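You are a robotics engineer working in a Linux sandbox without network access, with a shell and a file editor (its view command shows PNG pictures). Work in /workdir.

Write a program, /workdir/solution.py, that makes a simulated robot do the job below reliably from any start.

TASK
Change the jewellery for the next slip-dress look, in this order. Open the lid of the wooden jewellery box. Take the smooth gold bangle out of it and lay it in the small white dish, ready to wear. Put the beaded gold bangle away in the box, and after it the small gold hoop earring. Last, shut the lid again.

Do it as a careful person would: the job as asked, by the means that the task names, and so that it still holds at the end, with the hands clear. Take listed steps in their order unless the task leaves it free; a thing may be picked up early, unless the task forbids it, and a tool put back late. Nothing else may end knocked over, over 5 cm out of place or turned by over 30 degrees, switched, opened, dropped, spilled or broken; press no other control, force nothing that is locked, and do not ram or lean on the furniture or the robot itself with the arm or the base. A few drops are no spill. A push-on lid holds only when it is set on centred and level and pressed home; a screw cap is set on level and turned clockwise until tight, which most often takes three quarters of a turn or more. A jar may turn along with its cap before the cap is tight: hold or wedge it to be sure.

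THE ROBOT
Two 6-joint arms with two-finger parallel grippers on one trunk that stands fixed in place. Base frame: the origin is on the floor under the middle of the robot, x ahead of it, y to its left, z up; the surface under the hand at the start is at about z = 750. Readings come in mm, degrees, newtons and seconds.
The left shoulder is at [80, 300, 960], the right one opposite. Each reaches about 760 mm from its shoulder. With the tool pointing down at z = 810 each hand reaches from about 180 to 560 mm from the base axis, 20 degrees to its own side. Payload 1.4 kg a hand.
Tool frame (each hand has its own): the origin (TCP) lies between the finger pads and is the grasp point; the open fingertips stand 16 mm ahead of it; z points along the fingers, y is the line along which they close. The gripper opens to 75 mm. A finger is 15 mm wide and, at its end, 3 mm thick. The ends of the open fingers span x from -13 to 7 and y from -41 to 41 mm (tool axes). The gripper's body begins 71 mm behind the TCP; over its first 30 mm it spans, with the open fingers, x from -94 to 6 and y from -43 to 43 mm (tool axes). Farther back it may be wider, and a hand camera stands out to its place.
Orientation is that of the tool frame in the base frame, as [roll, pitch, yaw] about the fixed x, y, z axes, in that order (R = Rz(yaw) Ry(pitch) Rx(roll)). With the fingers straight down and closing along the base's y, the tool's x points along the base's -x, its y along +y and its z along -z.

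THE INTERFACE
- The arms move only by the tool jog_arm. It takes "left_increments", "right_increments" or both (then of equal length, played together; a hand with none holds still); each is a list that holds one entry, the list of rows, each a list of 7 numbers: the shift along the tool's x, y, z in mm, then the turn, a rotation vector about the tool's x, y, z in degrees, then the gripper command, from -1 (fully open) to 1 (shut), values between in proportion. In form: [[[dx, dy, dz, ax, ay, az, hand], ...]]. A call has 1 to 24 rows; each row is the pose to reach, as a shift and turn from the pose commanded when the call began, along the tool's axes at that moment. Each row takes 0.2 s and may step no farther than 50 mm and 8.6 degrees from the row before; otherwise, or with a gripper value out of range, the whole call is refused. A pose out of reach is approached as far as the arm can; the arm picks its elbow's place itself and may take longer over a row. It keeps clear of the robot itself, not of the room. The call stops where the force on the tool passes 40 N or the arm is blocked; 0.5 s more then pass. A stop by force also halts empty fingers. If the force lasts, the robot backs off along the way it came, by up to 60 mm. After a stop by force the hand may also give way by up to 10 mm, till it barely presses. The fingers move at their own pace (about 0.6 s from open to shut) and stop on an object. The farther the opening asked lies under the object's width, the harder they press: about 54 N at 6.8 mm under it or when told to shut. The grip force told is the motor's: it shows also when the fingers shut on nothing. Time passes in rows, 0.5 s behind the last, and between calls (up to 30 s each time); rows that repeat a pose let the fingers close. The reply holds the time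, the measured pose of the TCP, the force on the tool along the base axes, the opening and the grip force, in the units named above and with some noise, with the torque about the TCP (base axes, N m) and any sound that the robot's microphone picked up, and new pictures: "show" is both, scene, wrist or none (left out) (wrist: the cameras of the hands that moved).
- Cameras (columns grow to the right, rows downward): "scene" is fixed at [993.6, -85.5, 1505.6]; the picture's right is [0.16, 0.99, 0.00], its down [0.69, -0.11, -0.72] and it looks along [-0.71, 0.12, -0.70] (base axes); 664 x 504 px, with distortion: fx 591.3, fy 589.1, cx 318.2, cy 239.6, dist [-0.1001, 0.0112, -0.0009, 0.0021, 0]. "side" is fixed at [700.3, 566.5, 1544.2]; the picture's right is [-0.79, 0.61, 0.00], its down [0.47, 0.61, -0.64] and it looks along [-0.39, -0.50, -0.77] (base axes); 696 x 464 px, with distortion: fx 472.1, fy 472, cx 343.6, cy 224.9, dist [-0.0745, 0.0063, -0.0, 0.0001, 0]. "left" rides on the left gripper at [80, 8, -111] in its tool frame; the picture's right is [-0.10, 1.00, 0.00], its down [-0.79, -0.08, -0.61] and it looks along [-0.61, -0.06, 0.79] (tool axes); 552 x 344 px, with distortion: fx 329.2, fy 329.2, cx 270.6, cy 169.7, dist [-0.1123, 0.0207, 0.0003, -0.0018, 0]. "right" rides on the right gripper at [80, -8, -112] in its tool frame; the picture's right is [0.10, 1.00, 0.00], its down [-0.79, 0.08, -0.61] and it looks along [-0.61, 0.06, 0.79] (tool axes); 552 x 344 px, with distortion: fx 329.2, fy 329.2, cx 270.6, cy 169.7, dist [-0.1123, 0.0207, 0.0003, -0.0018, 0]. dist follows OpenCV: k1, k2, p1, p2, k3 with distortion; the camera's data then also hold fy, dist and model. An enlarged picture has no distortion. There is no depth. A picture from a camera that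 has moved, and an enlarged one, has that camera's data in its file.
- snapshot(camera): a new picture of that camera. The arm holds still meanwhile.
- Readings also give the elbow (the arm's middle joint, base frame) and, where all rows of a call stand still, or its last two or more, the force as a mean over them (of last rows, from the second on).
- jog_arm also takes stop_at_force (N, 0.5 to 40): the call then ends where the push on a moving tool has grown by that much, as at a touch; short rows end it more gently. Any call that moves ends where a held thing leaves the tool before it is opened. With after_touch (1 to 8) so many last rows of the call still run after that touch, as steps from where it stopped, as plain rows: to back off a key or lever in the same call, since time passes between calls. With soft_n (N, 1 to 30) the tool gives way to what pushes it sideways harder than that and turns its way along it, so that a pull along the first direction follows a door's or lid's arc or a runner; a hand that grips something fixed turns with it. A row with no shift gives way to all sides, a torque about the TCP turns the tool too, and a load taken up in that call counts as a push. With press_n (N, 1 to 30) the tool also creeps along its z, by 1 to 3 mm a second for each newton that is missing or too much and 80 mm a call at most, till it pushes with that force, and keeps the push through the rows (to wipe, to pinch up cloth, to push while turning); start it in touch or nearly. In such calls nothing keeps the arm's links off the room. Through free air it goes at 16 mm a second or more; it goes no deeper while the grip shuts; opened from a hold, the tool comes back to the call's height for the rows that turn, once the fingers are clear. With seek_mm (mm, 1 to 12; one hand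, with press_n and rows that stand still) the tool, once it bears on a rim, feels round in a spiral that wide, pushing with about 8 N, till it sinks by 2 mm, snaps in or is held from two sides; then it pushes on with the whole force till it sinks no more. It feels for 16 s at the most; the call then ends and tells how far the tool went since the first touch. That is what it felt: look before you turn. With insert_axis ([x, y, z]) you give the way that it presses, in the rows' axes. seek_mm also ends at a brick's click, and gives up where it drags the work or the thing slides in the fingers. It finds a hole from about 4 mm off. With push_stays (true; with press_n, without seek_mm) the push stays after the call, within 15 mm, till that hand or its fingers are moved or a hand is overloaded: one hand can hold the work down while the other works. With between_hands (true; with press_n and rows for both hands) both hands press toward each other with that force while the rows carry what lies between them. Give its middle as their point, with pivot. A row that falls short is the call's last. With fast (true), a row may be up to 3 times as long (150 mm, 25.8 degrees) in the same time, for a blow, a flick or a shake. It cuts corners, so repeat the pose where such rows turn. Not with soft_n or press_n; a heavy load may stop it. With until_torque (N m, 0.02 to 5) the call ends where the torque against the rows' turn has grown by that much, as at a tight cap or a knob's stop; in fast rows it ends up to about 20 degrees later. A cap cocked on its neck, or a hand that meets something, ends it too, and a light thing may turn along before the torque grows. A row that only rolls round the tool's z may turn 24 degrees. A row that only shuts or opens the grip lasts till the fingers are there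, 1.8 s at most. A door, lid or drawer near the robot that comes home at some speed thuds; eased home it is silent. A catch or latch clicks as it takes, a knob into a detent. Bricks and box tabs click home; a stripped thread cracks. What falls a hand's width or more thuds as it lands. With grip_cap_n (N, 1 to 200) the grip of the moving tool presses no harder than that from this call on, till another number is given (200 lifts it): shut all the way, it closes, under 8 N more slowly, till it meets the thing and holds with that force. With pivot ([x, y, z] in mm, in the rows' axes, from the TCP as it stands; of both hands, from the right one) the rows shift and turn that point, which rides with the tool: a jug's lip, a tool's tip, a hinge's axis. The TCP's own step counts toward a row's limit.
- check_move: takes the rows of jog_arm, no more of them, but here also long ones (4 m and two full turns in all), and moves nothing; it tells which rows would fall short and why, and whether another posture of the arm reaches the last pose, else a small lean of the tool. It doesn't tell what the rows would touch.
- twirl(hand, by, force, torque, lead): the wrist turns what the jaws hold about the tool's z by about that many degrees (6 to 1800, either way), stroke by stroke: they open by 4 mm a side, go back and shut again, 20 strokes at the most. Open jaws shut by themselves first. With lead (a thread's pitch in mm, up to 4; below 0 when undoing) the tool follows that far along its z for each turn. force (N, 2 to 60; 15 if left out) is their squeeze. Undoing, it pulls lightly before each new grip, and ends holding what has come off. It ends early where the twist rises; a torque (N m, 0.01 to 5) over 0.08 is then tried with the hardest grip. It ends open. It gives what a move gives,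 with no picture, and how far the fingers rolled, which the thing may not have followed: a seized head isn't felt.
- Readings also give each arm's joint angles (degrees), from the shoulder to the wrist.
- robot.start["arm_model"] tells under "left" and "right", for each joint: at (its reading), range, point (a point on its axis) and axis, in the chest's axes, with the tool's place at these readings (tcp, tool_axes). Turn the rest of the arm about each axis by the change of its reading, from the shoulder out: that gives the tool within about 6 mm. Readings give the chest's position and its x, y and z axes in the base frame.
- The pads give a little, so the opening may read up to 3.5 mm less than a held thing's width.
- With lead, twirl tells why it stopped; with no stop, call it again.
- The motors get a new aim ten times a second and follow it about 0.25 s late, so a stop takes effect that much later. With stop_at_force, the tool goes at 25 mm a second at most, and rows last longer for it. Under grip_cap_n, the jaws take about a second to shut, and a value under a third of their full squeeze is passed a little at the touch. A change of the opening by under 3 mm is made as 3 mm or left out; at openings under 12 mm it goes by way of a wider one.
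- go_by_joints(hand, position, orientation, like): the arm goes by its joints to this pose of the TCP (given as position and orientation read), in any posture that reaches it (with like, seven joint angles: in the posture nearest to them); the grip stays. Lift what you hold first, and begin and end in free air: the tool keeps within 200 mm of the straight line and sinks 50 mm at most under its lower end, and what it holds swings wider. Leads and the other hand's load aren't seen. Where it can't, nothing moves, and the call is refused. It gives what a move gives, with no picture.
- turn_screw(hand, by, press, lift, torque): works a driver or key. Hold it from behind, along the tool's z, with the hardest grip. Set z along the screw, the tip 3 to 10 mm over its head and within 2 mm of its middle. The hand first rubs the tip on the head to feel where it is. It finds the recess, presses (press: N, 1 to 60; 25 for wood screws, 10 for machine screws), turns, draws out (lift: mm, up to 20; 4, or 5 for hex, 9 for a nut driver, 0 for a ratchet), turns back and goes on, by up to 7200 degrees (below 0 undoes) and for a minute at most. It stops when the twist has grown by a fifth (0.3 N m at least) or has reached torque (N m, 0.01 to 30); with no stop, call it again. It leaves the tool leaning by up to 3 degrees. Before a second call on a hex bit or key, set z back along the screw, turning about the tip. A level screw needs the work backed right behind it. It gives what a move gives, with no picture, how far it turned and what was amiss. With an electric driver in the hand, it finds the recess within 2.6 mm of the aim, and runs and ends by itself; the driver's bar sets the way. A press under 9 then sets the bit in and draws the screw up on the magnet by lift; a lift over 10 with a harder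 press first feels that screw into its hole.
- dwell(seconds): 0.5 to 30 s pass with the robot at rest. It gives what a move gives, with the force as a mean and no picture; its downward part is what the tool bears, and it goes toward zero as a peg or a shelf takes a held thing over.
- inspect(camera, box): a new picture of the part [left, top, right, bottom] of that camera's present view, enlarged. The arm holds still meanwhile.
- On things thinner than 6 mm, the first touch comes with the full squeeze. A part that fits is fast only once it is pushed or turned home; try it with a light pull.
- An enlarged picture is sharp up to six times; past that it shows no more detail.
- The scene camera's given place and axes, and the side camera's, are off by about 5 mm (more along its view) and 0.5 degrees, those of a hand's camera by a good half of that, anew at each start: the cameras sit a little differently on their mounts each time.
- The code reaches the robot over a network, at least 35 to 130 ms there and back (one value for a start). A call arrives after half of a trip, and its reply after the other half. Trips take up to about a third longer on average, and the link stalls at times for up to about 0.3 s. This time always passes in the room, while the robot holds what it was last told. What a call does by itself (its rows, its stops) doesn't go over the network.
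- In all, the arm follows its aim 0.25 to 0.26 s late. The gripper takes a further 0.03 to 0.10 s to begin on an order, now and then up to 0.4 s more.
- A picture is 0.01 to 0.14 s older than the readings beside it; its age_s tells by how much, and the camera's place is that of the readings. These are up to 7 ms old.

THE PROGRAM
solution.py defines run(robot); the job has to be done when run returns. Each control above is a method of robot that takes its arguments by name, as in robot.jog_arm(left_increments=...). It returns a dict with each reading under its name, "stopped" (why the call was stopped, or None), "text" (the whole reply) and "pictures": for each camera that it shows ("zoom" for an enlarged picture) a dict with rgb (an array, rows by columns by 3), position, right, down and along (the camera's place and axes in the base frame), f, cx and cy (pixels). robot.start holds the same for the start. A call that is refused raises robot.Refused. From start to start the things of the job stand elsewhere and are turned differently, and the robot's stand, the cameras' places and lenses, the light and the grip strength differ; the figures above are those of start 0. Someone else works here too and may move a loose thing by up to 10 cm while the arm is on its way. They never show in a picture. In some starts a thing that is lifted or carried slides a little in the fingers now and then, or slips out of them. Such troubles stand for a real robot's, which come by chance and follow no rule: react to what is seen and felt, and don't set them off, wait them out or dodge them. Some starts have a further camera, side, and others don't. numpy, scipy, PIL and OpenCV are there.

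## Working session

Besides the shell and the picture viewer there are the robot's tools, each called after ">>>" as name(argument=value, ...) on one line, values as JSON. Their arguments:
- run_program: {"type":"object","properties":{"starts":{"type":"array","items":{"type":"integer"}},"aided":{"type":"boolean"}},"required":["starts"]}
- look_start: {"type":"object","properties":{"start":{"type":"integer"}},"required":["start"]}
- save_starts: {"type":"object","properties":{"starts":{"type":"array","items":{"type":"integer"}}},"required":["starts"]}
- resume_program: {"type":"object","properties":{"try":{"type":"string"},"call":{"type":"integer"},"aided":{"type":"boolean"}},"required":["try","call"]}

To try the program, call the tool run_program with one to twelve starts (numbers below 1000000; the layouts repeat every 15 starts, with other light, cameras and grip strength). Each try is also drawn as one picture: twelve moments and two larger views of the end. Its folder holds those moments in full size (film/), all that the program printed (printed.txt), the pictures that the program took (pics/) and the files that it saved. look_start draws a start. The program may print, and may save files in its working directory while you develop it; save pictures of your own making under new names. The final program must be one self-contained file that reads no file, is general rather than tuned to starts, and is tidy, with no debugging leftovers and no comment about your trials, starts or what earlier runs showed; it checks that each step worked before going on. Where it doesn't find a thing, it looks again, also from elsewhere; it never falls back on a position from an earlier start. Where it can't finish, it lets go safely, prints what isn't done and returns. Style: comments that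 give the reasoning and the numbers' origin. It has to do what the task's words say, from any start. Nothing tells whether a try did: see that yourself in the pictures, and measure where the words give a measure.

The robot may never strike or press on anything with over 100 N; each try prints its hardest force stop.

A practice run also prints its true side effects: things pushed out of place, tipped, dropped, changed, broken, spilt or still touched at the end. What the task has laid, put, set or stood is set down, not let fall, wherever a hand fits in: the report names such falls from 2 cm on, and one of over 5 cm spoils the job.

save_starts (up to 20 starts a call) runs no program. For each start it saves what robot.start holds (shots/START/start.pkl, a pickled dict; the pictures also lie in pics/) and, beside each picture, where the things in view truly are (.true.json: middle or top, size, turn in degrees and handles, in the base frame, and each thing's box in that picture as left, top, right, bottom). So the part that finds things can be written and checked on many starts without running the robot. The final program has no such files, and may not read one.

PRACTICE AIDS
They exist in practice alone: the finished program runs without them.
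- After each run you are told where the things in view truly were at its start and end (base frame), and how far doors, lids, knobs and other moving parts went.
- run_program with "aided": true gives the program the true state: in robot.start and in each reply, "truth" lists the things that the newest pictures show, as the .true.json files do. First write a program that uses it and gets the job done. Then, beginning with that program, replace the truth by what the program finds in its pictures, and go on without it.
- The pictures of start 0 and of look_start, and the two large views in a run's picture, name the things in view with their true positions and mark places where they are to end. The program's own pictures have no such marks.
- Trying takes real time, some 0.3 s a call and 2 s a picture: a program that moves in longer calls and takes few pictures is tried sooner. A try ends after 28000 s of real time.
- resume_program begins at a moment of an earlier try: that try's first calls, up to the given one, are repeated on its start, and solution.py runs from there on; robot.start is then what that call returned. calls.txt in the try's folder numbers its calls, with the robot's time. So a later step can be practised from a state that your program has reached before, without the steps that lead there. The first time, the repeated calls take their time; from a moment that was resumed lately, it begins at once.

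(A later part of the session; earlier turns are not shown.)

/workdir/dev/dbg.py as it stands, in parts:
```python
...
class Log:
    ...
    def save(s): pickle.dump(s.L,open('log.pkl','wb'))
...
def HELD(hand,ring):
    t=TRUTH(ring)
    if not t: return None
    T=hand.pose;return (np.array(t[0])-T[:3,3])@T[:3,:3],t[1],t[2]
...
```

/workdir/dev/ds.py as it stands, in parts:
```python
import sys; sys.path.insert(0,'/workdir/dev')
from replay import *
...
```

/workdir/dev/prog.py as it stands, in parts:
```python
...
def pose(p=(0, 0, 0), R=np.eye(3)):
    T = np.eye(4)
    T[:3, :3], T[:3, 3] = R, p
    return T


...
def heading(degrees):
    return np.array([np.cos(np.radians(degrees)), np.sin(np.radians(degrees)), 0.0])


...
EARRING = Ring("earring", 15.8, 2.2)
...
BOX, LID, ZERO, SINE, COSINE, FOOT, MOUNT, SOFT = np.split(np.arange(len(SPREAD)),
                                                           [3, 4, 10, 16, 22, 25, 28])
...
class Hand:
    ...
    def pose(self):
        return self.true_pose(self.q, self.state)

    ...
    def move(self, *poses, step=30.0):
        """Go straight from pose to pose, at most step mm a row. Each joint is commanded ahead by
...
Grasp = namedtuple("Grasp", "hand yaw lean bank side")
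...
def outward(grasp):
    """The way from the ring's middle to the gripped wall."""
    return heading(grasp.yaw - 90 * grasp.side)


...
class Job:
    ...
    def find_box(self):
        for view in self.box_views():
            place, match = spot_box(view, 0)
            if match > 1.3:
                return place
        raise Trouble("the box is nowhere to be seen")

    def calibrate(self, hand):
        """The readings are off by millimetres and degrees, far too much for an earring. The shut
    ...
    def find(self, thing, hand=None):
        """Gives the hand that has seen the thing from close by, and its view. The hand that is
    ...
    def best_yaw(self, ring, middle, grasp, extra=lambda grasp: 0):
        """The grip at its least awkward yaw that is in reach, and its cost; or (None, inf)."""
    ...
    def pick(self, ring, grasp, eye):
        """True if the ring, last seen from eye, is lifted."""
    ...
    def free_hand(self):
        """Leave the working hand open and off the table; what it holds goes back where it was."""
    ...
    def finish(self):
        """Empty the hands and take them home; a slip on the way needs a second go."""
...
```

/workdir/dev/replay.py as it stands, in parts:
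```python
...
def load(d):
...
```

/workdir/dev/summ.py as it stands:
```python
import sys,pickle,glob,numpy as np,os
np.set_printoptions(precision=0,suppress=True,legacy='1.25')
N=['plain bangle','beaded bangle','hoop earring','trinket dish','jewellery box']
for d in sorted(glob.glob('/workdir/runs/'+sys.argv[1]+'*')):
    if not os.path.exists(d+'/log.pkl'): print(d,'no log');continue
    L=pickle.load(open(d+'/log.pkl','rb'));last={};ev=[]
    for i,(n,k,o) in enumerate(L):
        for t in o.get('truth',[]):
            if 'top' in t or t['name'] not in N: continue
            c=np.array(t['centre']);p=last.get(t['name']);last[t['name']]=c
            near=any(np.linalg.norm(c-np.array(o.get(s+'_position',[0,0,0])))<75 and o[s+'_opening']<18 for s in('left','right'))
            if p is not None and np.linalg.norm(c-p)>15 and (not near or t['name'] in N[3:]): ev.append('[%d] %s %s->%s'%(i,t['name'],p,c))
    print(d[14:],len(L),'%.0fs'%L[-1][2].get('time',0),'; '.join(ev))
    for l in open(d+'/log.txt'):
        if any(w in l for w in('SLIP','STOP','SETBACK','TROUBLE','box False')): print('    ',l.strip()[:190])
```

```bash
cd /workdir; python dev/summ.py 016; grep -v "   match\|   box" runs/016_start9/log.txt; echo; grep -v "   match\|   box" runs/016_start11/log.txt; echo;  grep -v "   match\|   box" runs/016_start7/log.txt
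```

```text
016_start11 143 241s 
     [99] SLIP stopped in row 4 (right hand): the held thing left the tool; the commanded pose is now the measured one 0.0 [ 492.4 -174.4  787.4] ([494.0, -162.0, 752.0], 142.0, 0)
     [99] STOP the ring has slipped out 0.0 [ 492.4 -174.4  787.4]
     [99] SETBACK the right arm was stopped: the ring has slipped out
016_start12 133 225s 
016_start2 139 229s 
016_start4 133 213s 
016_start7 207 378s 
016_start9 152 242s 
     [105] SLIP stopped in row 3 (right hand): the held thing left the tool; the commanded pose is now the measured one 0.0 [ 494.7 -232.3  777.4] ([497.0, -220.0, 752.0], 178.0, 0)
     [105] STOP the ring has slipped out 0.0 [ 494.7 -232.3  777.4]
     [105] SETBACK the right arm was stopped: the ring has slipped out
[13] cal left 6 [-1.9  0.7  0.9] [476.9 -60.    0.3   0.    0.   -0.7  -1.5   1.4   1.6   0.5] ['0.94', '0.95', '0.94', '1.00', '0.87', '0.99']
[26] cal right 6 [-1.  -0.2 -0.7] [479.7 -55.8   0.4   0.   -0.   -0.9  -1.8   0.9  -0.6   0.3] ['0.94', '0.95', '0.95', '1.00', '0.95', '0.94']
[32] tab 30.0
[34] swung 29.7 [105.4]
[45] off inf
[45] plan left smooth bangle [('14.1', 34, 15, 0, -1), ('10.3', 4, 20, 0, -1), ('10.3', 4, 25, 0, -1), ('10.2', -11, 25, 0, 1)]
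[48]   hover [-3.  3.  0.] 0.80 0.64
[51]   down [-2.3  2.6 -0.1] [-1.2  2.5 -1.   0.5  0.4  0. ] ([480.0, -58.0, 759.0], 1.0, 0)
[52]   width 4.9 [ 3.8 -1.7 -0.1 -0.8 -0.4  0. ] ([476.0, -63.0, 763.0], 10.0, 8)
[53]   lifted 4.9 ([472.0, -56.0, 814.0], 11.0, 11)
[55]   in hand 0.66 [4.6 5.8 9. ]
[59]   placed [ 0.1 -0.7  0.4 -0.1  0.3 -0.2] 4.9 ([391.0, 134.0, 766.0], -5.0, 9)
[61]   released ([393.0, 135.0, 759.0], -5.0, 3)
[64] off -8.162645351020764
[68] off 364.9322665376328
[68] plan left beaded bangle [('9.1', 8, 20, 0, 1), ('9.8', 8, 25, 0, 1), ('11.1', 8, 30, 0, 1), ('12.9', 8, 35, 0, 1)]
[71]   hover [ 4.8 -2.4  0. ] 0.81 0.89
[75]   down [ 1.3 -2.7  2.7] [-0.9  0.7 -1.6 -0.  -0.3 -0. ] ([446.0, 346.0, 755.0], 146.0, 0)
[76]   width 13.5 [-0.3  1.3 -1.5  0.4 -0.4  0.1] ([448.0, 346.0, 756.0], 144.0, 0)
[77]   lifted 13.5 ([449.0, 344.0, 787.0], 143.0, 1)
[79]   in hand 0.49 [-1.4  0.1 -6. ]
[87]   placed [ 2.2 -1.8  0.1 -0.5 -0.5  0. ] 13.2 ([478.0, -38.0, 763.0], 127.0, 2)
[89]   released ([479.0, -36.0, 761.0], 125.0, 0)
[92] off -22.742115335458266
[96] off 94.51998727644107
[96] plan right earring [('11.1', -19, 15, 0, -1), ('10.6', 11, 15, 0, 1), ('10.8', -19, 20, 0, -1), ('12.4', 11, 20, 0, 1)]
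[99]   hover [ 3.  -1.8  0. ] 0.67 0.83
[103]   down [ 0.9 -2.   1.8] [ 0.6  0.2 -2.3 -0.  -0.1 -0. ] ([499.0, -218.0, 752.0], 155.0, 0)
[104]   width 4.9 [ 2.3  0.  -1.8 -0.2 -0.4 -0.1] ([502.0, -221.0, 753.0], 164.0, 2)
[105] SLIP stopped in row 3 (right hand): the held thing left the tool; the commanded pose is now the measured one 0.0 [ 494.7 -232.3  777.4] ([497.0, -220.0, 752.0], 178.0, 0)
[105] STOP the ring has slipped out 0.0 [ 494.7 -232.3  777.4]
[105] SETBACK the right arm was stopped: the ring has slipped out
[110] off 97.09567577414296
[110] plan right earring [('10.4', -4, 15, 0, -1), ('12.8', 56, 15, 0, 1), ('9.8', 11, 20, 0, -1), ('14.6', 56, 20, 0, 1)]
[113]   hover [2.4 1.2 0. ] 0.68 0.89
[118]   down [0.1 0.7 1.9] [-0.4 -0.3 -2.3  0.1  0.   0. ] ([497.0, -220.0, 752.0], 178.0, 0)
[119]   width 4.6 [ 1.3 -0.2 -2.2 -0.  -0.5 -0. ] ([497.0, -219.0, 752.0], 177.0, 0)
[120]   lifted 3.2 ([490.0, -219.0, 788.0], 159.0, 22)
[122]   in hand 0.50 [ 11.2 -35.9  -3.7]
[128]   placed [-0.   0.1  1.9  0.1 -0.  -0.1] 3.2 ([467.0, -101.0, 764.0], 158.0, 22)
[130]   released ([466.0, -103.0, 758.0], 158.0, 0)
[135] off -20.311573785498126
[143] tab 29.7
[145] swung 29.7 [1.4]

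[13] cal left 6 [-1.5  0.6  2.5] [450.5 -13.8  -0.1   0.   -0.   -1.3  -2.1  -3.    0.1   0.6] ['0.94', '0.93', '0.93', '1.00', '0.78', '1.00']
[26] cal right 6 [ 0.2  1.5 -0.6] [426.8  -7.8  -0.4   0.   -0.   -1.   -1.    1.3   0.3   0.9] ['0.94', '0.94', '0.94', '0.99', '0.95', '1.00']
[31] tab 29.8
[33] swung 29.8 [105.2]
[44] off inf
[44] plan left smooth bangle [('14.8', 21, 15, 0, -1), ('11.8', -24, 15, 0, 1), ('10.2', 6, 20, 0, -1), ('9.5', -9, 20, 0, 1)]
[47]   hover [-0.6  1.8  0. ] 0.79 0.75
[50]   down [-1.2  1.6  1. ] [-0.8  0.1 -0.9  0.2  0.  -0.1] ([432.0, -9.0, 759.0], 1.0, 0)
[51]   width 4.8 [ 1.6 -1.9  0.2 -0.6 -0.4 -0.2] ([429.0, -15.0, 763.0], 13.0, 9)
[52]   lifted 4.8 ([425.0, -10.0, 817.0], 13.0, 11)
[54]   in hand 0.69 [3.8 5.4 2.4]
[58]   placed [-0.9  0.1  0.2  0.   0.1  0.1] 4.8 ([308.0, 189.0, 765.0], 0.0, 10)
[60]   released ([307.0, 188.0, 759.0], -1.0, 4)
[63] off -5.977180053568143
[67] off 366.7923822074577
[67] plan left beaded bangle [('10.3', 15, 15, 0, 1), ('9.1', 15, 20, 0, 1), ('10.0', 15, 25, 0, 1), ('11.1', 15, 30, 0, 1)]
[70]   hover [4.8 0.  0. ] 0.83 0.86
[74]   down [ 0.7 -1.4  3.3] [-1.8 -0.5  0.8 -0.2  0.5  0.3] ([420.0, 398.0, 755.0], 91.0, 0)
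[75]   width 9.9 [-0.3  1.   0.7  0.3  0.   0.3] ([425.0, 399.0, 756.0], 83.0, 0)
[76]   lifted 9.9 ([426.0, 397.0, 783.0], 82.0, 1)
[78]   in hand 0.57 [ -1.1  -0.7 -15. ]
[82]   placed [-1.2  1.2  0.5  0.3  0.4 -0. ] 9.9 ([424.0, 16.0, 762.0], 46.0, 0)
[84]   released ([424.0, 16.0, 761.0], 46.0, 0)
[87] off -17.20236633110636
[91] off 84.43567482824744
[91] plan right earring [('10.6', 18, 15, 0, 1), ('12.3', 18, 20, 0, 1), ('14.8', 18, 25, 0, 1), ('20.7', 18, 30, 0, 1)]
[94]   hover [ 1.2 -1.8  0. ] 0.74 0.92
[97]   down [ 0.3 -1.9  1. ] [ 0.3 -0.1 -1.5  0.  -0.3  0. ] ([496.0, -159.0, 752.0], 110.0, 0)
[98]   width 4.6 [ 1.1 -0.5 -0.5 -0.  -0.4  0.2] ([498.0, -161.0, 753.0], 127.0, 3)
[99] SLIP stopped in row 4 (right hand): the held thing left the tool; the commanded pose is now the measured one 0.0 [ 492.4 -174.4  787.4] ([494.0, -162.0, 752.0], 142.0, 0)
[99] STOP the ring has slipped out 0.0 [ 492.4 -174.4  787.4]
[99] SETBACK the right arm was stopped: the ring has slipped out
[104] off 87.62837850006906
[104] plan right earring [('16.9', -27, 15, 0, -1), ('12.3', -27, 15, 0, 1), ('17.2', -27, 20, 0, -1), ('14.6', -27, 20, 0, 1)]
[107]   hover [3. 0. 0.] 0.70 0.83
[111]   down [0.8 0.4 1.9] [-0.7 -0.  -2.  -0.1  0.1 -0. ] ([494.0, -162.0, 752.0], 142.0, 0)
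[112]   width 3.4 [ 0.2 -1.2 -0.9 -0.  -0.1  0. ] ([493.0, -163.0, 756.0], 148.0, 16)
[113]   lifted 3.4 ([493.0, -163.0, 787.0], 148.0, 16)
[116]   in hand 0.39 [  8.8   9.3 -15.5]
[120]   placed [-0.3 -0.2  1.3 -0.1  0.1 -0.1] 3.4 ([421.0, -54.0, 762.0], -90.0, 16)
[122]   released ([420.0, -55.0, 758.0], -92.0, 0)
[125] off -18.140787956854325
[134] tab 29.8
[136] swung 29.6 [0.3]

[13] cal left 6 [ 0.4 -0.7  1.3] [467.8 -72.3  -1.1   0.   -0.   -0.6  -1.    2.2  -3.1  -0.6] ['0.94', '0.95', '0.95', '0.99', '0.80', '1.00']
[26] cal right 6 [ 0.  -1.5 -4.5] [485.  -58.7   0.8   0.   -0.   -1.4  -1.3  -0.8  -0.6  -3.5] ['0.94', '0.96', '0.95', '0.97', '0.93', '0.98']
[31] tab 29.8
[33] swung 29.8 [104.7]
[44] off inf
[44] plan left smooth bangle [('17.3', 18, 15, 0, -1), ('10.4', 3, 20, 0, -1), ('10.3', 3, 25, 0, -1), ('10.1', -12, 25, 0, 1)]
[47]   hover [-2.4  3.   0. ] 0.81 0.67
[52]   down [-2.4  2.7  0.6] [-0.4  1.2 -0.5  0.   0.3  0. ] ([483.0, -58.0, 759.0], 1.0, 0)
[53]   width 5.1 [ 1.7  1.2  0.1 -0.2 -0.   0.1] ([478.0, -59.0, 761.0], 10.0, 4)
[54]   lifted 4.8 ([478.0, -59.0, 814.0], 10.0, 4)
[56]   in hand 0.68 [-0.   0.1  5.8]
[60]   placed [-0.8 -0.1 -0.3  0.2  0.2 -0.1] 4.8 ([517.0, 151.0, 764.0], 3.0, 4)
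[62]   released ([517.0, 151.0, 759.0], 4.0, 4)
[65] off -7.56676891711742
[69] off 357.91790585783747
[69] plan left beaded bangle [('9.1', 5, 20, 0, 1), ('9.8', 5, 25, 0, 1), ('11.1', 5, 30, 0, 1), ('12.9', 5, 35, 0, 1)]
[72]   hover [ 4.8 -2.4  0. ] 0.82 0.89
[77]   down [ 1.2 -2.6  2.7] [-0.6 -0.9 -1.8 -0.1  0.2 -0.1] ([445.0, 343.0, 755.0], -54.0, 0)
[78]   width 9.9 [ 1.5  0.3 -1.9  0.3 -0.5 -0.1] ([451.0, 342.0, 756.0], -61.0, 0)
[79]   lifted 9.9 ([449.0, 340.0, 787.0], -61.0, 1)
[81]   in hand 0.58 [ -1.4  -1.1 -13.2]
[85]   placed [-0.8  1.5  0.9  0.4  0.6  0. ] 9.9 ([476.0, -33.0, 762.0], -77.0, 1)
[87]   released ([476.0, -34.0, 761.0], -77.0, 0)
[90] off -17.790860007184847
[94] off 60.52046355522678
[94] plan right earring [('30.9', 90, 45, -9, -1), ('28.8', 90, 45, -18, -1)]
[97]   hover [ 2.4 -4.8  0. ] 0.80 1.00
[102]   down [ 2.9  0.6 -2.8] [ 0.5  0.1  5.3  0.5 -0.5 -0.1] ([589.0, -160.0, 752.0], 29.0, 0)
[103]   width 0.0 [ 1.6  2.   5.   1.4 -1.   0.2] ([592.0, -160.0, 752.0], 26.0, 0)
[108] off 63.93570311648976
[108] plan right earring [('34.1', 90, 45, -9, -1), ('31.9', 90, 45, -18, -1)]
[111]   hover [ 1.2 -6.   0. ] 0.77 1.00
[116]   down [ 2.   0.3 -2.9] [ 0.8  0.2  5.7  0.7  0.3 -0.1] ([592.0, -160.0, 752.0], 24.0, 0)
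[117]   width 0.0 [ 8.   0.8  6.2  0.5 -1.7  0.2] ([597.0, -160.0, 752.0], 24.0, 0)
[122] off 55.02884254177785
[122] plan right earring [('37.2', 90, 40, -9, -1), ('36.0', 90, 45, -9, -1), ('37.5', 90, 40, -18, -1), ('33.9', 90, 45, -18, -1)]
[125]   hover [ 2.4 -4.2  0. ] 0.80 1.00
[130]   down [ 2.8  0.5 -2.3] [ 1.6  0.   5.3 -0.  -0.7 -0.1] ([583.0, -164.0, 752.0], 26.0, 0)
[131]   width 0.0 [ 2.2  0.9  3.5 -0.1 -1.1 -0.1] ([590.0, -162.0, 752.0], 25.0, 0)
[136] off 68.51742692082745
[136] plan right earring [('39.9', 90, 45, -9, -1), ('37.8', 90, 45, -18, -1)]
[139]   hover [ 1.8 -5.4  0. ] 0.80 1.00
[143]   down [ 2.5  0.4 -2.8] [ 1.1  0.6  5.2  0.2  0.5 -0.3] ([597.0, -160.0, 752.0], 23.0, 0)
[144]   width 0.0 [ 7.4  0.9  5.2  0.4 -1.3 -0.2] ([604.0, -160.0, 752.0], 23.0, 0)
[149] off 74.54820970679327
[149] plan right earring [('43.3', 90, 45, -9, -1), ('41.2', 90, 45, -18, -1)]
[152]   hover [ 2.4 -6.   0. ] 0.77 1.00
[157]   down [ 3.2  0.7 -3.2] [-1.7 -0.3  5.3  0.5  0.6 -0.4] ([604.0, -159.0, 752.0], 23.0, 0)
[158]   width 0.0 [ 5.9  1.5  4.5  0.8 -1.5 -0. ] ([611.0, -158.0, 752.0], 15.0, 0)
[163] off 81.98397112536679
[163] plan right earring [('47.0', 90, 45, -9, -1), ('44.9', 90, 45, -18, -1)]
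[166]   hover [ 1.8 -6.   0. ] 0.79 1.00
[169]   down [ 2.7  0.5 -3. ] [-0.5  0.7  4.8  0.4  1.1 -0. ] ([611.0, -158.0, 752.0], 15.0, 0)
[170]   width 3.2 [ 9.2  1.   2.7  0.3 -1.5 -0.3] ([620.0, -158.0, 754.0], 5.0, 6)
[171]   lifted 3.2 ([604.0, -159.0, 777.0], 5.0, 2)
[174]   in hand 0.60 [  3.2 -16.   22.8]
[182]   placed [ 1.1  0.3  3.   0.1 -0.4  0.2] 2.9 ([474.0, -95.0, 759.0], -119.0, 3)
[184]   released ([474.0, -95.0, 758.0], -119.0, 0)
[189] off -26.22117187462139
[198] tab 29.8
[200] swung 29.8 [0.9]
```

```bash
cd /workdir; sed -n 98,110p runs/016_start9/calls.txt | cut -c1-400; python - <<'E'
import pickle,numpy as np
np.set_printoptions(precision=1,suppress=True,linewidth=200)
L=pickle.load(open('runs/016_start9/log.pkl','rb'))
for i in range(101,107):
    n,k,o=L[i]; print(i,n,o['text'][:700].replace('\n',' | ')); print()
E
ls runs/016_start7/film
```

```text
98 157.6 s jog_arm
99 157.6 s snapshot
100 158.8 s jog_arm
101 160.0 s jog_arm
102 160.9 s jog_arm
103 162.3 s jog_arm
104 165.2 s jog_arm
105 166.8 s jog_arm
106 168.2 s jog_arm
107 169.5 s jog_arm
108 171.1 s jog_arm
109 173.6 s jog_arm
110 173.7 s snapshot
101 jog_arm time: 160.0 | left_position: [341.0, 295.8, 923.5] | left_orientation: [-177.4, 1.7, 179.6] | left_contact_force: [3.1, 0.4, -0.4] | left_wrist_torque: [-0.01, 0.0, 0.01] | left_opening: 74.8 | left_finger_force: 0.0 | left_joint angles: [-0.5, 11.3, 0.0, 104.9, 62.2, 87.4, -1.0] | left_elbow: [131.9, 300.9, 1219.1] | right_position: [496.2, -234.5, 779.4] | right_orientation: [-179.2, 15.6, -168.5] | right_contact_force: [-3.5, -0.6, 1.7] | right_wrist_torque: [-0.02, 0.0, 0.03] | right_opening: 22.1 | right_finger_force: 0.0 | right_joint angles: [8.8, 43.6, 0.0, 90.9, 30.0, 90.1, -2.6] | right_elbow: [260.0, -268.9, 1150.9] | right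 joints allow a turn about the tool's z of: [120.0, -120.0] | chest position: [0.1, -0.0, 960.

102 jog_arm time: 160.9 | left_position: [341.0, 295.8, 923.5] | left_orientation: [-177.4, 1.7, 179.6] | left_contact_force: [3.0, 1.1, 0.4] | left_wrist_torque: [0.02, -0.03, 0.03] | left_opening: 74.8 | left_finger_force: 0.0 | left_joint angles: [-0.5, 11.3, 0.0, 104.9, 62.2, 87.4, -1.0] | left_elbow: [131.9, 300.9, 1219.1] | right_position: [500.5, -233.9, 781.4] | right_orientation: [-179.0, 15.7, -168.2] | right_contact_force: [-3.1, -0.7, 1.2] | right_wrist_torque: [0.02, 0.03, -0.01] | right_opening: 22.1 | right_finger_force: 0.0 | right_joint angles: [8.9, 44.1, 0.0, 89.3, 30.9, 90.2, -2.8] | right_elbow: [260.9, -268.1, 1150.0] | right joints allow a turn about the tool's z of: [120.0, -120.0] | chest position: [0.1, -0.0, 960

103 jog_arm time: 162.3 | left_position: [341.0, 295.8, 923.5] | left_orientation: [-177.4, 1.7, 179.6] | left_contact_force: [3.4, -0.5, -0.2] | left_wrist_torque: [0.0, -0.01, -0.01] | left_opening: 74.8 | left_finger_force: 0.1 | left_joint angles: [-0.5, 11.3, 0.0, 104.9, 62.2, 87.4, -1.0] | left_elbow: [131.9, 300.9, 1219.1] | right_position: [500.4, -234.0, 767.2] | right_orientation: [-179.0, 16.0, -168.3] | right_contact_force: [0.7, -0.6, 4.3] | right_wrist_torque: [-0.02, -0.04, -0.04] | right_opening: 22.1 | right_finger_force: 0.0 | right_joint angles: [8.9, 45.4, 0.0, 90.7, 27.9, 90.2, -2.7] | right_elbow: [266.0, -268.0, 1145.2] | right joints allow a turn about the tool's z of: [120.0, -120.0] | chest position: [0.0, -0.0, 

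104 jog_arm time: 165.2 | left_position: [340.9, 295.8, 923.5] | left_orientation: [-177.4, 1.7, 179.6] | left_contact_force: [3.0, 0.3, -1.1] | left_mean force: [3.31, -0.13, 0.18] | left_wrist_torque: [-0.03, 0.0, 0.02] | left_opening: 74.8 | left_finger_force: 0.0 | left_joint angles: [-0.5, 11.2, 0.0, 104.9, 62.2, 87.4, -1.0] | left_elbow: [131.1, 301.1, 1219.1] | right_position: [502.1, -234.2, 767.8] | right_orientation: [-178.8, 16.3, -168.3] | right_contact_force: [0.4, 0.2, 3.2] | right_mean force: [-1.1, -0.45, 3.59] | right_wrist_torque: [0.02, -0.03, 0.02] | right_opening: 4.9 | right_finger_force: 23.3 | right_joint angles: [8.9, 45.5, 0.0, 90.6, 27.6, 90.4, -2.7] | right_elbow: [266.0, -268.0, 1145.2] | right joints allow a tu

105 jog_arm time: 166.8 | left_position: [340.9, 295.7, 923.3] | left_orientation: [-177.4, 1.7, 179.6] | left_contact_force: [0.7, 0.1, -0.7] | left_wrist_torque: [0.01, -0.01, -0.02] | left_opening: 74.8 | left_finger_force: 0.1 | left_joint angles: [-0.5, 11.3, 0.0, 104.9, 62.2, 87.4, -1.0] | left_elbow: [131.9, 300.9, 1219.0] | right_position: [495.8, -235.3, 777.9] | right_orientation: [-179.2, 15.0, -168.2] | right_contact_force: [0.9, 0.0, -0.4] | right_wrist_torque: [-0.01, 0.0, 0.02] | right_opening: 0.0 | right_finger_force: 43.2 | right_joint angles: [8.8, 44.0, 0.0, 90.4, 30.5, 90.0, -2.9] | right_elbow: [261.2, -269.1, 1150.0] | right joints allow a turn about the tool's z of: [120.0, -120.0] | chest position: [0.1, -0.0, 960

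106 jog_arm time: 168.2 | left_position: [340.9, 295.7, 923.3] | left_orientation: [-177.4, 1.7, 179.6] | left_contact_force: [0.6, 0.4, -0.3] | left_mean force: [0.43, 0.14, 0.09] | left_wrist_torque: [0.04, 0.04, -0.03] | left_opening: 74.8 | left_finger_force: 0.0 | left_joint angles: [-0.5, 11.3, 0.0, 104.9, 62.2, 87.4, -1.0] | left_elbow: [131.9, 300.9, 1219.0] | right_position: [495.8, -235.4, 777.9] | right_orientation: [-179.2, 15.0, -168.2] | right_contact_force: [0.5, -0.4, -0.4] | right_mean force: [-0.26, -0.04, -0.41] | right_wrist_torque: [-0.01, -0.01, 0.0] | right_opening: 11.9 | right_finger_force: 0.1 | right_joint angles: [8.8, 44.0, 0.0, 90.4, 30.5, 90.1, -2.9] | right_elbow: [261.2, -269.1, 1150.0] | right joints allow 

00_0s.png
01_18s.png
02_44s.png
03_66s.png
04_82s.png
05_109s.png
06_137s.png
07_164s.png
08_206s.png
09_244s.png
10_310s.png
11_378s.png
```

View /workdir/runs/016_start7/film.png

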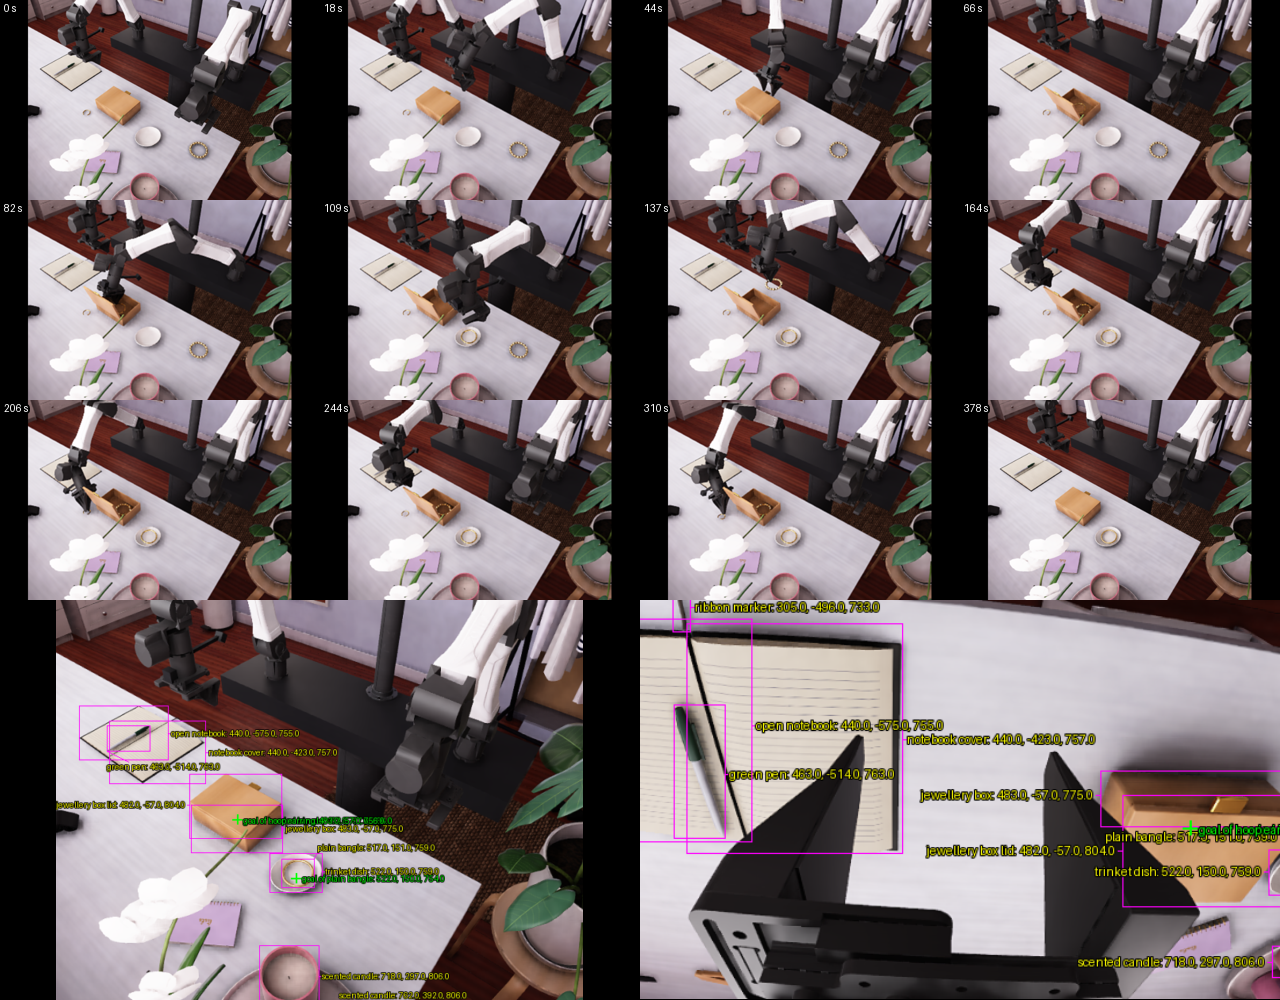

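```bash
cd /workdir; cat > solution.py <<'E'
import numpy as np
def run(robot):
    for i in range(8):
        o=robot.jog_arm(right_increments=[[[0.7,0,-2.9,0,0,0,1]]*2])
        t=[t for t in o['truth'] if t['name']=='hoop earring']
        print(o['time'],o['right_position'],o['right_opening'],o['right_finger_force'],o['stopped'],t and (t[0]['centre'],t[0]['yaw'],t[0]['tilt']))
E
```

```text
(no output)
```

>>> resume_program(try="016_start9", call=104, aided=true)

```text
start 9: the program ran to its end; ended at 173 s after 8 calls; force stops 0; side effects: hoop is still touched; picture: runs/017_start9/film.png
truly, at the start (base frame, mm): jewellery box lid middle [479.0, -60.0, 804.0], turned to -0.0 degrees (shut 0.0, open 105.0); trinket dish top [396.0, 135.0, 754.0], turned -134.0 degrees; beaded bangle middle [446.0, 346.0, 755.0], turned 146.0 degrees; hoop earring middle [499.0, -218.0, 752.0], turned 155.0 degrees; notebook cover middle [440.0, -423.0, 757.0], turned to 0.0 degrees (shut 178.0, open 0.0); trinket dish middle [396.0, 135.0, 759.0], turned -134.0 degrees; green pen middle [463.0, -514.0, 763.0], turned -1.0 degrees; ribbon marker middle [305.0, -496.0, 733.0]; jewellery box middle [480.0, -60.0, 775.0], turned 0.0 degrees; open notebook middle [440.0, -575.0, 755.0], turned 0.0 degrees; scented candle middle [718.0, 297.0, 806.0], turned -40.0 degrees; soft leather tie belt middle [757.0, -362.0, 768.0], its own corners [[744.0, -378.0, 779.0], [769.0, -347.0, 776.0], [762.0, -343.0, 754.0], [737.0, -373.0, 754.0]], 8% lying open; scented candle middle [762.0, 392.0, 806.0], turned 0.0 degrees; round tray middle [775.0, 338.0, 757.0], turned 0.0 degrees; spiral notepad middle [713.0, 84.0, 754.0], turned -55.0 degrees; scented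 candle middle [815.0, 318.0, 800.0], turned -75.0 degrees
truly, at the end (base frame, mm): jewellery box lid middle [560.0, -57.0, 858.0], turned to 105.0 degrees (shut 0.0, open 105.0); plain bangle middle [393.0, 135.0, 759.0], turned -5.0 degrees; trinket dish top [396.0, 135.0, 754.0], turned -134.0 degrees; beaded bangle middle [479.0, -36.0, 761.0], turned 125.0 degrees; jewellery box top [480.0, -58.0, 756.0], turned 0.0 degrees; hoop earring middle [481.0, -224.0, 759.0], turned -178.0 degrees; jewellery box middle [480.0, -58.0, 775.0], turned 0.0 degrees; notebook cover middle [440.0, -423.0, 757.0], turned to 0.0 degrees (shut 178.0, open 0.0); trinket dish middle [396.0, 135.0, 759.0], turned -134.0 degrees; green pen middle [463.0, -514.0, 763.0], turned -1.0 degrees; soft leather tie belt middle [757.0, -362.0, 768.0], its own corners [[744.0, -378.0, 779.0], [769.0, -347.0, 776.0], [762.0, -343.0, 754.0], [737.0, -373.0, 754.0]], 8% lying open; ribbon marker middle [305.0, -496.0, 733.0]; open notebook middle [440.0, -575.0, 755.0], turned 0.0 degrees; spiral notepad middle [713.0, 84.0, 754.0], turned -55.0 degrees; scented candle middle [718.0, 297.0, 806.0], turned -40.0 degrees; old swing tag middle [780.0, -530.0, 750.0], turned 15.0 degrees
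truly, parts that move: jewellery box lid turns from 0 (shut) to 105 (open) degrees: -0 at the start, -0 to 105 on the way, 105 at the end; notebook cover turns from 178 (shut) to 0 (open) degrees: 0 at the start, 0 to 0 on the way, 0 at the end
166.2 [502.1, -234.6, 767.6] 4.9 23.6 None ([502.0, -221.0, 753.0], 164.0, 2)
167.2 [502.2, -234.5, 768.0] 4.9 23.9 None ([502.0, -221.0, 753.0], 164.0, 2)
168.6 [500.6, -234.8, 770.3] 3.0 20.3 None ([496.0, -222.0, 756.0], -178.0, 16)
169.6 [500.1, -234.9, 770.5] 3.0 20.3 None ([496.0, -222.0, 756.0], -178.0, 16)
170.5 [497.0, -234.9, 770.4] 3.0 19.6 None ([493.0, -223.0, 756.0], -178.0, 16)
171.5 [491.9, -235.9, 770.6] 3.0 20.5 None ([487.0, -224.0, 756.0], -178.0, 16)
172.4 [486.9, -236.5, 771.2] 3.0 19.8 None ([482.0, -224.0, 757.0], -178.0, 17)
173.4 [486.1, -236.6, 773.5] 3.0 20.7 None ([481.0, -224.0, 759.0], -178.0, 17)
```

```bash
cd /workdir; cat > dev/t_grip.py <<'E'
import sys; sys.path.insert(0,'/workdir/dev')
from prog import *
import dbg
def run(robot):
    robot=dbg.Log(robot)
    try:
        job=Job(robot); hand=job.hands[1]
        job.hands[0].state[BOX]=hand.state[BOX]=job.find_box(); job.calibrate(hand)
        ring=EARRING
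        for rep in range(3):
          for lean in (0,5,10,15,20,28):
            try:
                job.free_hand()
                seer,view=job.find(ring,hand); find=job.known[ring]
                def extra(g): return np.inf if outward(g)@heading(find.yaw)>np.cos(np.radians(75)) else 0
                opts=[job.best_yaw(ring,find.at,Grasp(hand,0,lean,0,s),extra) for s in(-1,1)]
                g,c=min(opts,key=lambda o:o[1])
                if g is None: print(lean,'none');continue
                ok=job.pick(ring,g,view.T[:3,3]); w=hand.opening
                if ok:
                    T=hand.pose; hand.move(pose([-40,30,30])@T,T,step=22)
                print(lean,round(g.yaw),g.side,ok,w,hand.opening,np.round(HELD(hand,ring)[0],1),HELD(hand,ring)[2])
            except Setback as s: print(lean,'SETBACK',s)
        job.finish()
    finally: robot.save()
E
cp dev/t_grip.py solution.py
```

```text
(no output)
```

>>> run_program(starts=[4,9,11], aided=true)

```text
start 4: the program ran to its end; ended at 552 s after 403 calls; force stops 0; side effects: none; picture: runs/018_start4/film.png
truly, at the start (base frame, mm): jewellery box lid middle [479.0, -60.0, 804.0], turned to -0.0 degrees (shut 0.0, open 105.0); trinket dish top [484.0, 102.0, 754.0], turned 93.0 degrees; beaded bangle middle [451.0, 235.0, 755.0], turned -16.0 degrees; hoop earring middle [375.0, -238.0, 752.0], turned -23.0 degrees; notebook cover middle [440.0, -423.0, 757.0], turned to 0.0 degrees (shut 178.0, open 0.0); green pen middle [463.0, -514.0, 763.0], turned -1.0 degrees; trinket dish middle [484.0, 102.0, 759.0], turned 93.0 degrees; ribbon marker middle [305.0, -496.0, 733.0]; jewellery box middle [480.0, -60.0, 775.0], turned 0.0 degrees; open notebook middle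 [440.0, -575.0, 755.0], turned 0.0 degrees; scented candle middle [718.0, 297.0, 806.0], turned -40.0 degrees; soft leather tie belt middle [757.0, -362.0, 768.0], its own corners [[744.0, -378.0, 779.0], [769.0, -347.0, 776.0], [762.0, -343.0, 754.0], [737.0, -373.0, 754.0]], 8% lying open; scented candle middle [762.0, 392.0, 806.0], turned 0.0 degrees; round tray middle [775.0, 338.0, 757.0], turned 0.0 degrees; spiral notepad middle [713.0, 84.0, 754.0], turned -55.0 degrees; scented candle middle [815.0, 318.0, 800.0], turned -75.0 degrees
truly, at the end (base frame, mm): jewellery box lid middle [479.0, -60.0, 804.0], turned to -0.0 degrees (shut 0.0, open 105.0); trinket dish top [484.0, 102.0, 754.0], turned 93.0 degrees; beaded bangle middle [451.0, 235.0, 755.0], turned -16.0 degrees; hoop earring middle [362.0, -228.0, 752.0], turned -53.0 degrees; notebook cover middle [440.0, -423.0, 757.0], turned to 0.0 degrees (shut 178.0, open 0.0); trinket dish middle [484.0, 102.0, 759.0], turned 93.0 degrees; ribbon marker middle [305.0, -496.0, 733.0]; green pen middle [463.0, -514.0, 763.0], turned -1.0 degrees; jewellery box middle [480.0, -60.0, 775.0], turned 0.0 degrees; open notebook middle [440.0, -575.0, 755.0], turned 0.0 degrees; scented candle middle [718.0, 297.0, 806.0], turned -40.0 degrees; scented candle middle [762.0, 392.0, 806.0], turned 0.0 degrees; round tray middle [775.0, 338.0, 757.0], turned 0.0 degrees; spiral notepad middle [713.0, 84.0, 754.0], turned -55.0 degrees; scented candle middle [815.0, 318.0, 800.0], turned -75.0 degrees; soft leather tie belt middle [757.0, -362.0, 768.0], its own corners [[744.0, -378.0, 779.0], [769.0, -347.0, 776.0], [762.0, -343.0, 754.0], [737.0, -373.0, 754.0]], 8% lying open
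truly, parts that move: jewellery box lid turns from 0 (shut) to 105 (open) degrees: -0 at the start, -0 to -0 on the way, -0 at the end; notebook cover turns from 178 (shut) to 0 (open) degrees: 0 at the start, 0 to 0 on the way, 0 at the end
0 11 -1 True 5.8 5.8 [  0.7 -16.5  14. ] 0
5 12 -1 True 5.8 5.8 [  1.4 -16.7  14.6] 1
10 12 -1 True 5.8 5.8 [  0.6 -16.7  15.6] 1
15 12 -1 True 3.2 3.2 [  6.6 -15.6  10.9] 24
20 12 -1 True 3.2 3.2 [  3.  -16.1  15. ] 3
28 12 -1 True 3.2 3.2 [  4.4 -16.4  15.9] 1
0 12 -1 True 5.5 5.5 [  0.6 -16.4  14.5] 1
5 12 -1 True 5.8 5.8 [  1.  -16.6  14.8] 0
10 12 -1 True 5.5 5.5 [  1.5 -16.1  15.6] 0
15 12 -1 True 3.2 3.2 [  5.8 -17.1  13.8] 19
20 12 -1 True 3.2 3.2 [  2.5 -16.   14.1] 10
28 12 -1 True 3.9 3.9 [  2.6 -16.3  13.4] 17
0 12 -1 True 5.8 5.8 [  2.  -15.9  14.4] 1
5 12 -1 True 5.3 5.3 [  0.6 -15.8  14.5] 0
10 13 -1 True 5.1 5.1 [  1.3 -15.9  15.4] 1
15 13 -1 True 3.7 3.7 [  2.2 -16.7  15.6] 7
20 13 -1 True 4.6 4.6 [  4.  -16.8  15.7] 2
28 13 -1 True 4.6 4.6 [  5.6 -16.1  16.2] 3

start 9: the program ran to its end; ended at 508 s after 363 calls; force stops 0; side effects: none; picture: runs/018_start9/film.png
truly, at the start (base frame, mm): jewellery box lid middle [479.0, -60.0, 804.0], turned to -0.0 degrees (shut 0.0, open 105.0); trinket dish top [396.0, 135.0, 754.0], turned -134.0 degrees; beaded bangle middle [446.0, 346.0, 755.0], turned 146.0 degrees; hoop earring middle [499.0, -218.0, 752.0], turned 155.0 degrees; notebook cover middle [440.0, -423.0, 757.0], turned to 0.0 degrees (shut 178.0, open 0.0); trinket dish middle [396.0, 135.0, 759.0], turned -134.0 degrees; green pen middle [463.0, -514.0, 763.0], turned -1.0 degrees; ribbon marker middle [305.0, -496.0, 733.0]; jewellery box middle [480.0, -60.0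, 775.0], turned 0.0 degrees; open notebook middle [440.0, -575.0, 755.0], turned 0.0 degrees; scented candle middle [718.0, 297.0, 806.0], turned -40.0 degrees; soft leather tie belt middle [757.0, -362.0, 768.0], its own corners [[744.0, -378.0, 779.0], [769.0, -347.0, 776.0], [762.0, -343.0, 754.0], [737.0, -373.0, 754.0]], 8% lying open; scented candle middle [762.0, 392.0, 806.0], turned 0.0 degrees; round tray middle [775.0, 338.0, 757.0], turned 0.0 degrees; spiral notepad middle [713.0, 84.0, 754.0], turned -55.0 degrees; scented candle middle [815.0, 318.0, 800.0], turned -75.0 degrees
truly, at the end (base frame, mm): jewellery box lid middle [479.0, -60.0, 804.0], turned to -0.0 degrees (shut 0.0, open 105.0); trinket dish top [396.0, 135.0, 754.0], turned -134.0 degrees; beaded bangle middle [446.0, 346.0, 755.0], turned 146.0 degrees; hoop earring middle [501.0, -246.0, 752.0], turned 141.0 degrees; trinket dish middle [396.0, 135.0, 759.0], turned -134.0 degrees; notebook cover middle [440.0, -423.0, 757.0], turned to 0.0 degrees (shut 178.0, open 0.0); ribbon marker middle [305.0, -496.0, 733.0]; green pen middle [463.0, -514.0, 763.0], turned -1.0 degrees; jewellery box middle [480.0, -60.0, 775.0], turned 0.0 degrees; open notebook middle [440.0, -575.0, 755.0], turned 0.0 degrees; scented candle middle [718.0, 297.0, 806.0], turned -40.0 degrees; scented candle middle [762.0, 392.0, 806.0], turned 0.0 degrees; round tray middle [775.0, 338.0, 757.0], turned 0.0 degrees; spiral notepad middle [713.0, 84.0, 754.0], turned -55.0 degrees; scented candle middle [815.0, 318.0, 800.0], turned -75.0 degrees
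truly, parts that move: jewellery box lid turns from 0 (shut) to 105 (open) degrees: -0 at the start, -0 to -0 on the way, -0 at the end; notebook cover turns from 178 (shut) to 0 (open) degrees: 0 at the start, 0 to 0 on the way, 0 at the end
0 11 1 True 5.1 5.1 [-0.5 11.1 13.4] 0
5 11 1 True 5.7 5.7 [-0.5 11.1 13.8] 0
10 11 1 True 6.2 6.2 [-0.  11.4 14.9] 1
15 11 1 True 3.5 3.5 [ 1.9 11.9 14.5] 8
20 10 1 True 3.5 3.2 [ 1.9 11.3 11.9] 13
28 10 1 True 3.2 3.2 [ 3.2 11.6 14.2] 5
0 10 1 True 5.7 5.7 [-0.9 11.7 13.1] 2
5 10 1 True 5.9 5.9 [ 0.9 10.4 11.3] 8
10 10 1 True 4.3 4.3 [ 0.8 10.8 13. ] 8
15 9 1 True 3.8 3.8 [ 7.1 11.7 18.5] 23
20 SETBACK the right arm was stopped: the ring has slipped out
28 9 1 True 3.2 3.0 [ 7.1 11.9 12.6] 12
0 9 1 True 5.7 5.7 [-1.  11.3 13.3] 0
5 9 1 True 6.2 6.2 [ 0.6 11.1 13.1] 5
10 9 1 True 5.4 5.4 [ 1.5 10.8 14.4] 0
15 SETBACK the right arm was stopped: the ring has slipped out
20 8 1 True 3.2 3.2 [-0.  10.1  8.3] 42
28 8 1 True 3.2 3.2 [ 5.  11.5 13.3] 4

start 11: the program ran to its end; ended at 562 s after 372 calls; force stops 0; side effects: none; picture: runs/018_start11/film.png
truly, at the start (base frame, mm): jewellery box lid middle [429.0, -10.0, 804.0], turned to -0.0 degrees (shut 0.0, open 105.0); trinket dish top [314.0, 191.0, 754.0], turned -8.0 degrees; beaded bangle middle [420.0, 398.0, 755.0], turned 91.0 degrees; hoop earring middle [496.0, -159.0, 752.0], turned 110.0 degrees; notebook cover middle [390.0, -373.0, 757.0], turned to 0.0 degrees (shut 178.0, open 0.0); trinket dish middle [314.0, 191.0, 759.0], turned -8.0 degrees; green pen middle [413.0, -464.0, 763.0], turned -1.0 degrees; open notebook middle [390.0, -525.0, 755.0], turned 0.0 degrees; ribbon marker middle [255.0, -446.0, 733.0]; scented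 candle middle [668.0, 347.0, 806.0], turned -40.0 degrees; jewellery box middle [430.0, -10.0, 775.0], turned 0.0 degrees; soft leather tie belt middle [707.0, -312.0, 768.0], its own corners [[694.0, -328.0, 779.0], [719.0, -297.0, 776.0], [712.0, -293.0, 754.0], [687.0, -323.0, 754.0]], 8% lying open; spiral notepad middle [663.0, 134.0, 754.0], turned -55.0 degrees; scented candle middle [712.0, 442.0, 806.0], turned 0.0 degrees; round tray middle [725.0, 388.0, 757.0], turned 0.0 degrees; scented candle middle [765.0, 368.0, 800.0], turned -75.0 degrees
truly, at the end (base frame, mm): jewellery box lid middle [429.0, -10.0, 804.0], turned to -0.0 degrees (shut 0.0, open 105.0); trinket dish top [314.0, 191.0, 754.0], turned -8.0 degrees; beaded bangle middle [420.0, 398.0, 755.0], turned 91.0 degrees; hoop earring middle [521.0, -194.0, 752.0], turned 104.0 degrees; notebook cover middle [390.0, -373.0, 757.0], turned to 0.0 degrees (shut 178.0, open 0.0); trinket dish middle [314.0, 191.0, 759.0], turned -8.0 degrees; green pen middle [413.0, -464.0, 763.0], turned -1.0 degrees; ribbon marker middle [255.0, -446.0, 733.0]; open notebook middle [390.0, -525.0, 755.0], turned 0.0 degrees; scented candle middle [668.0, 347.0, 806.0], turned -40.0 degrees; jewellery box middle [430.0, -10.0, 775.0], turned 0.0 degrees; spiral notepad middle [663.0, 134.0, 754.0], turned -55.0 degrees; scented candle middle [712.0, 442.0, 806.0], turned 0.0 degrees; round tray middle [725.0, 388.0, 757.0], turned 0.0 degrees; scented candle middle [765.0, 368.0, 800.0], turned -75.0 degrees; soft leather tie belt middle [707.0, -312.0, 768.0], its own corners [[694.0, -328.0, 779.0], [719.0, -297.0, 776.0], [712.0, -293.0, 754.0], [687.0, -323.0, 754.0]], 8% lying open
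truly, parts that move: jewellery box lid turns from 0 (shut) to 105 (open) degrees: -0 at the start, -0 to -0 on the way, -0 at the end; notebook cover turns from 178 (shut) to 0 (open) degrees: 0 at the start, 0 to 0 on the way, 0 at the end
0 18 1 True 4.0 4.0 [-4.4 12.5 14.2] 5
5 18 1 True 4.2 4.2 [-4.4 11.9 14.1] 1
10 18 1 True 4.2 4.2 [-4.5 11.7 14.8] 1
15 17 1 True 3.4 3.4 [-2.1 12.1 16.2] 2
20 17 1 True 3.1 3.1 [-1.7 12.5 16. ] 2
28 17 1 True 3.4 3.4 [-1.2 12.4 16.8] 1
0 16 1 True 4.0 4.2 [-4.9 12.7 13.7] 0
5 16 1 True 5.9 5.9 [-3.8 12.9 14.7] 1
10 16 1 False 0.0 0.0 [ 4.3 13.4 18. ] 0
15 16 1 True 3.4 3.4 [-2.9 13.2 16. ] 1
20 15 1 True 3.4 3.4 [-1.8 12.5 16. ] 3
28 15 1 True 3.1 3.1 [-0.9 12.6 16.5] 1
0 15 1 True 4.0 4.2 [-4.7 12.8 13.7] 1
5 15 1 False 0.0 0.0 [ 2.5 13.  18. ] 0
10 14 1 True 4.2 4.2 [-5.3 11.3 10.7] 19
15 14 1 True 3.4 3.4 [-3.6 12.5 15.6] 7
20 14 1 True 3.4 3.4 [-1.9 12.5 15.3] 3
28 13 1 True 3.4 3.4 [-0.6 12.7 16.6] 1
```

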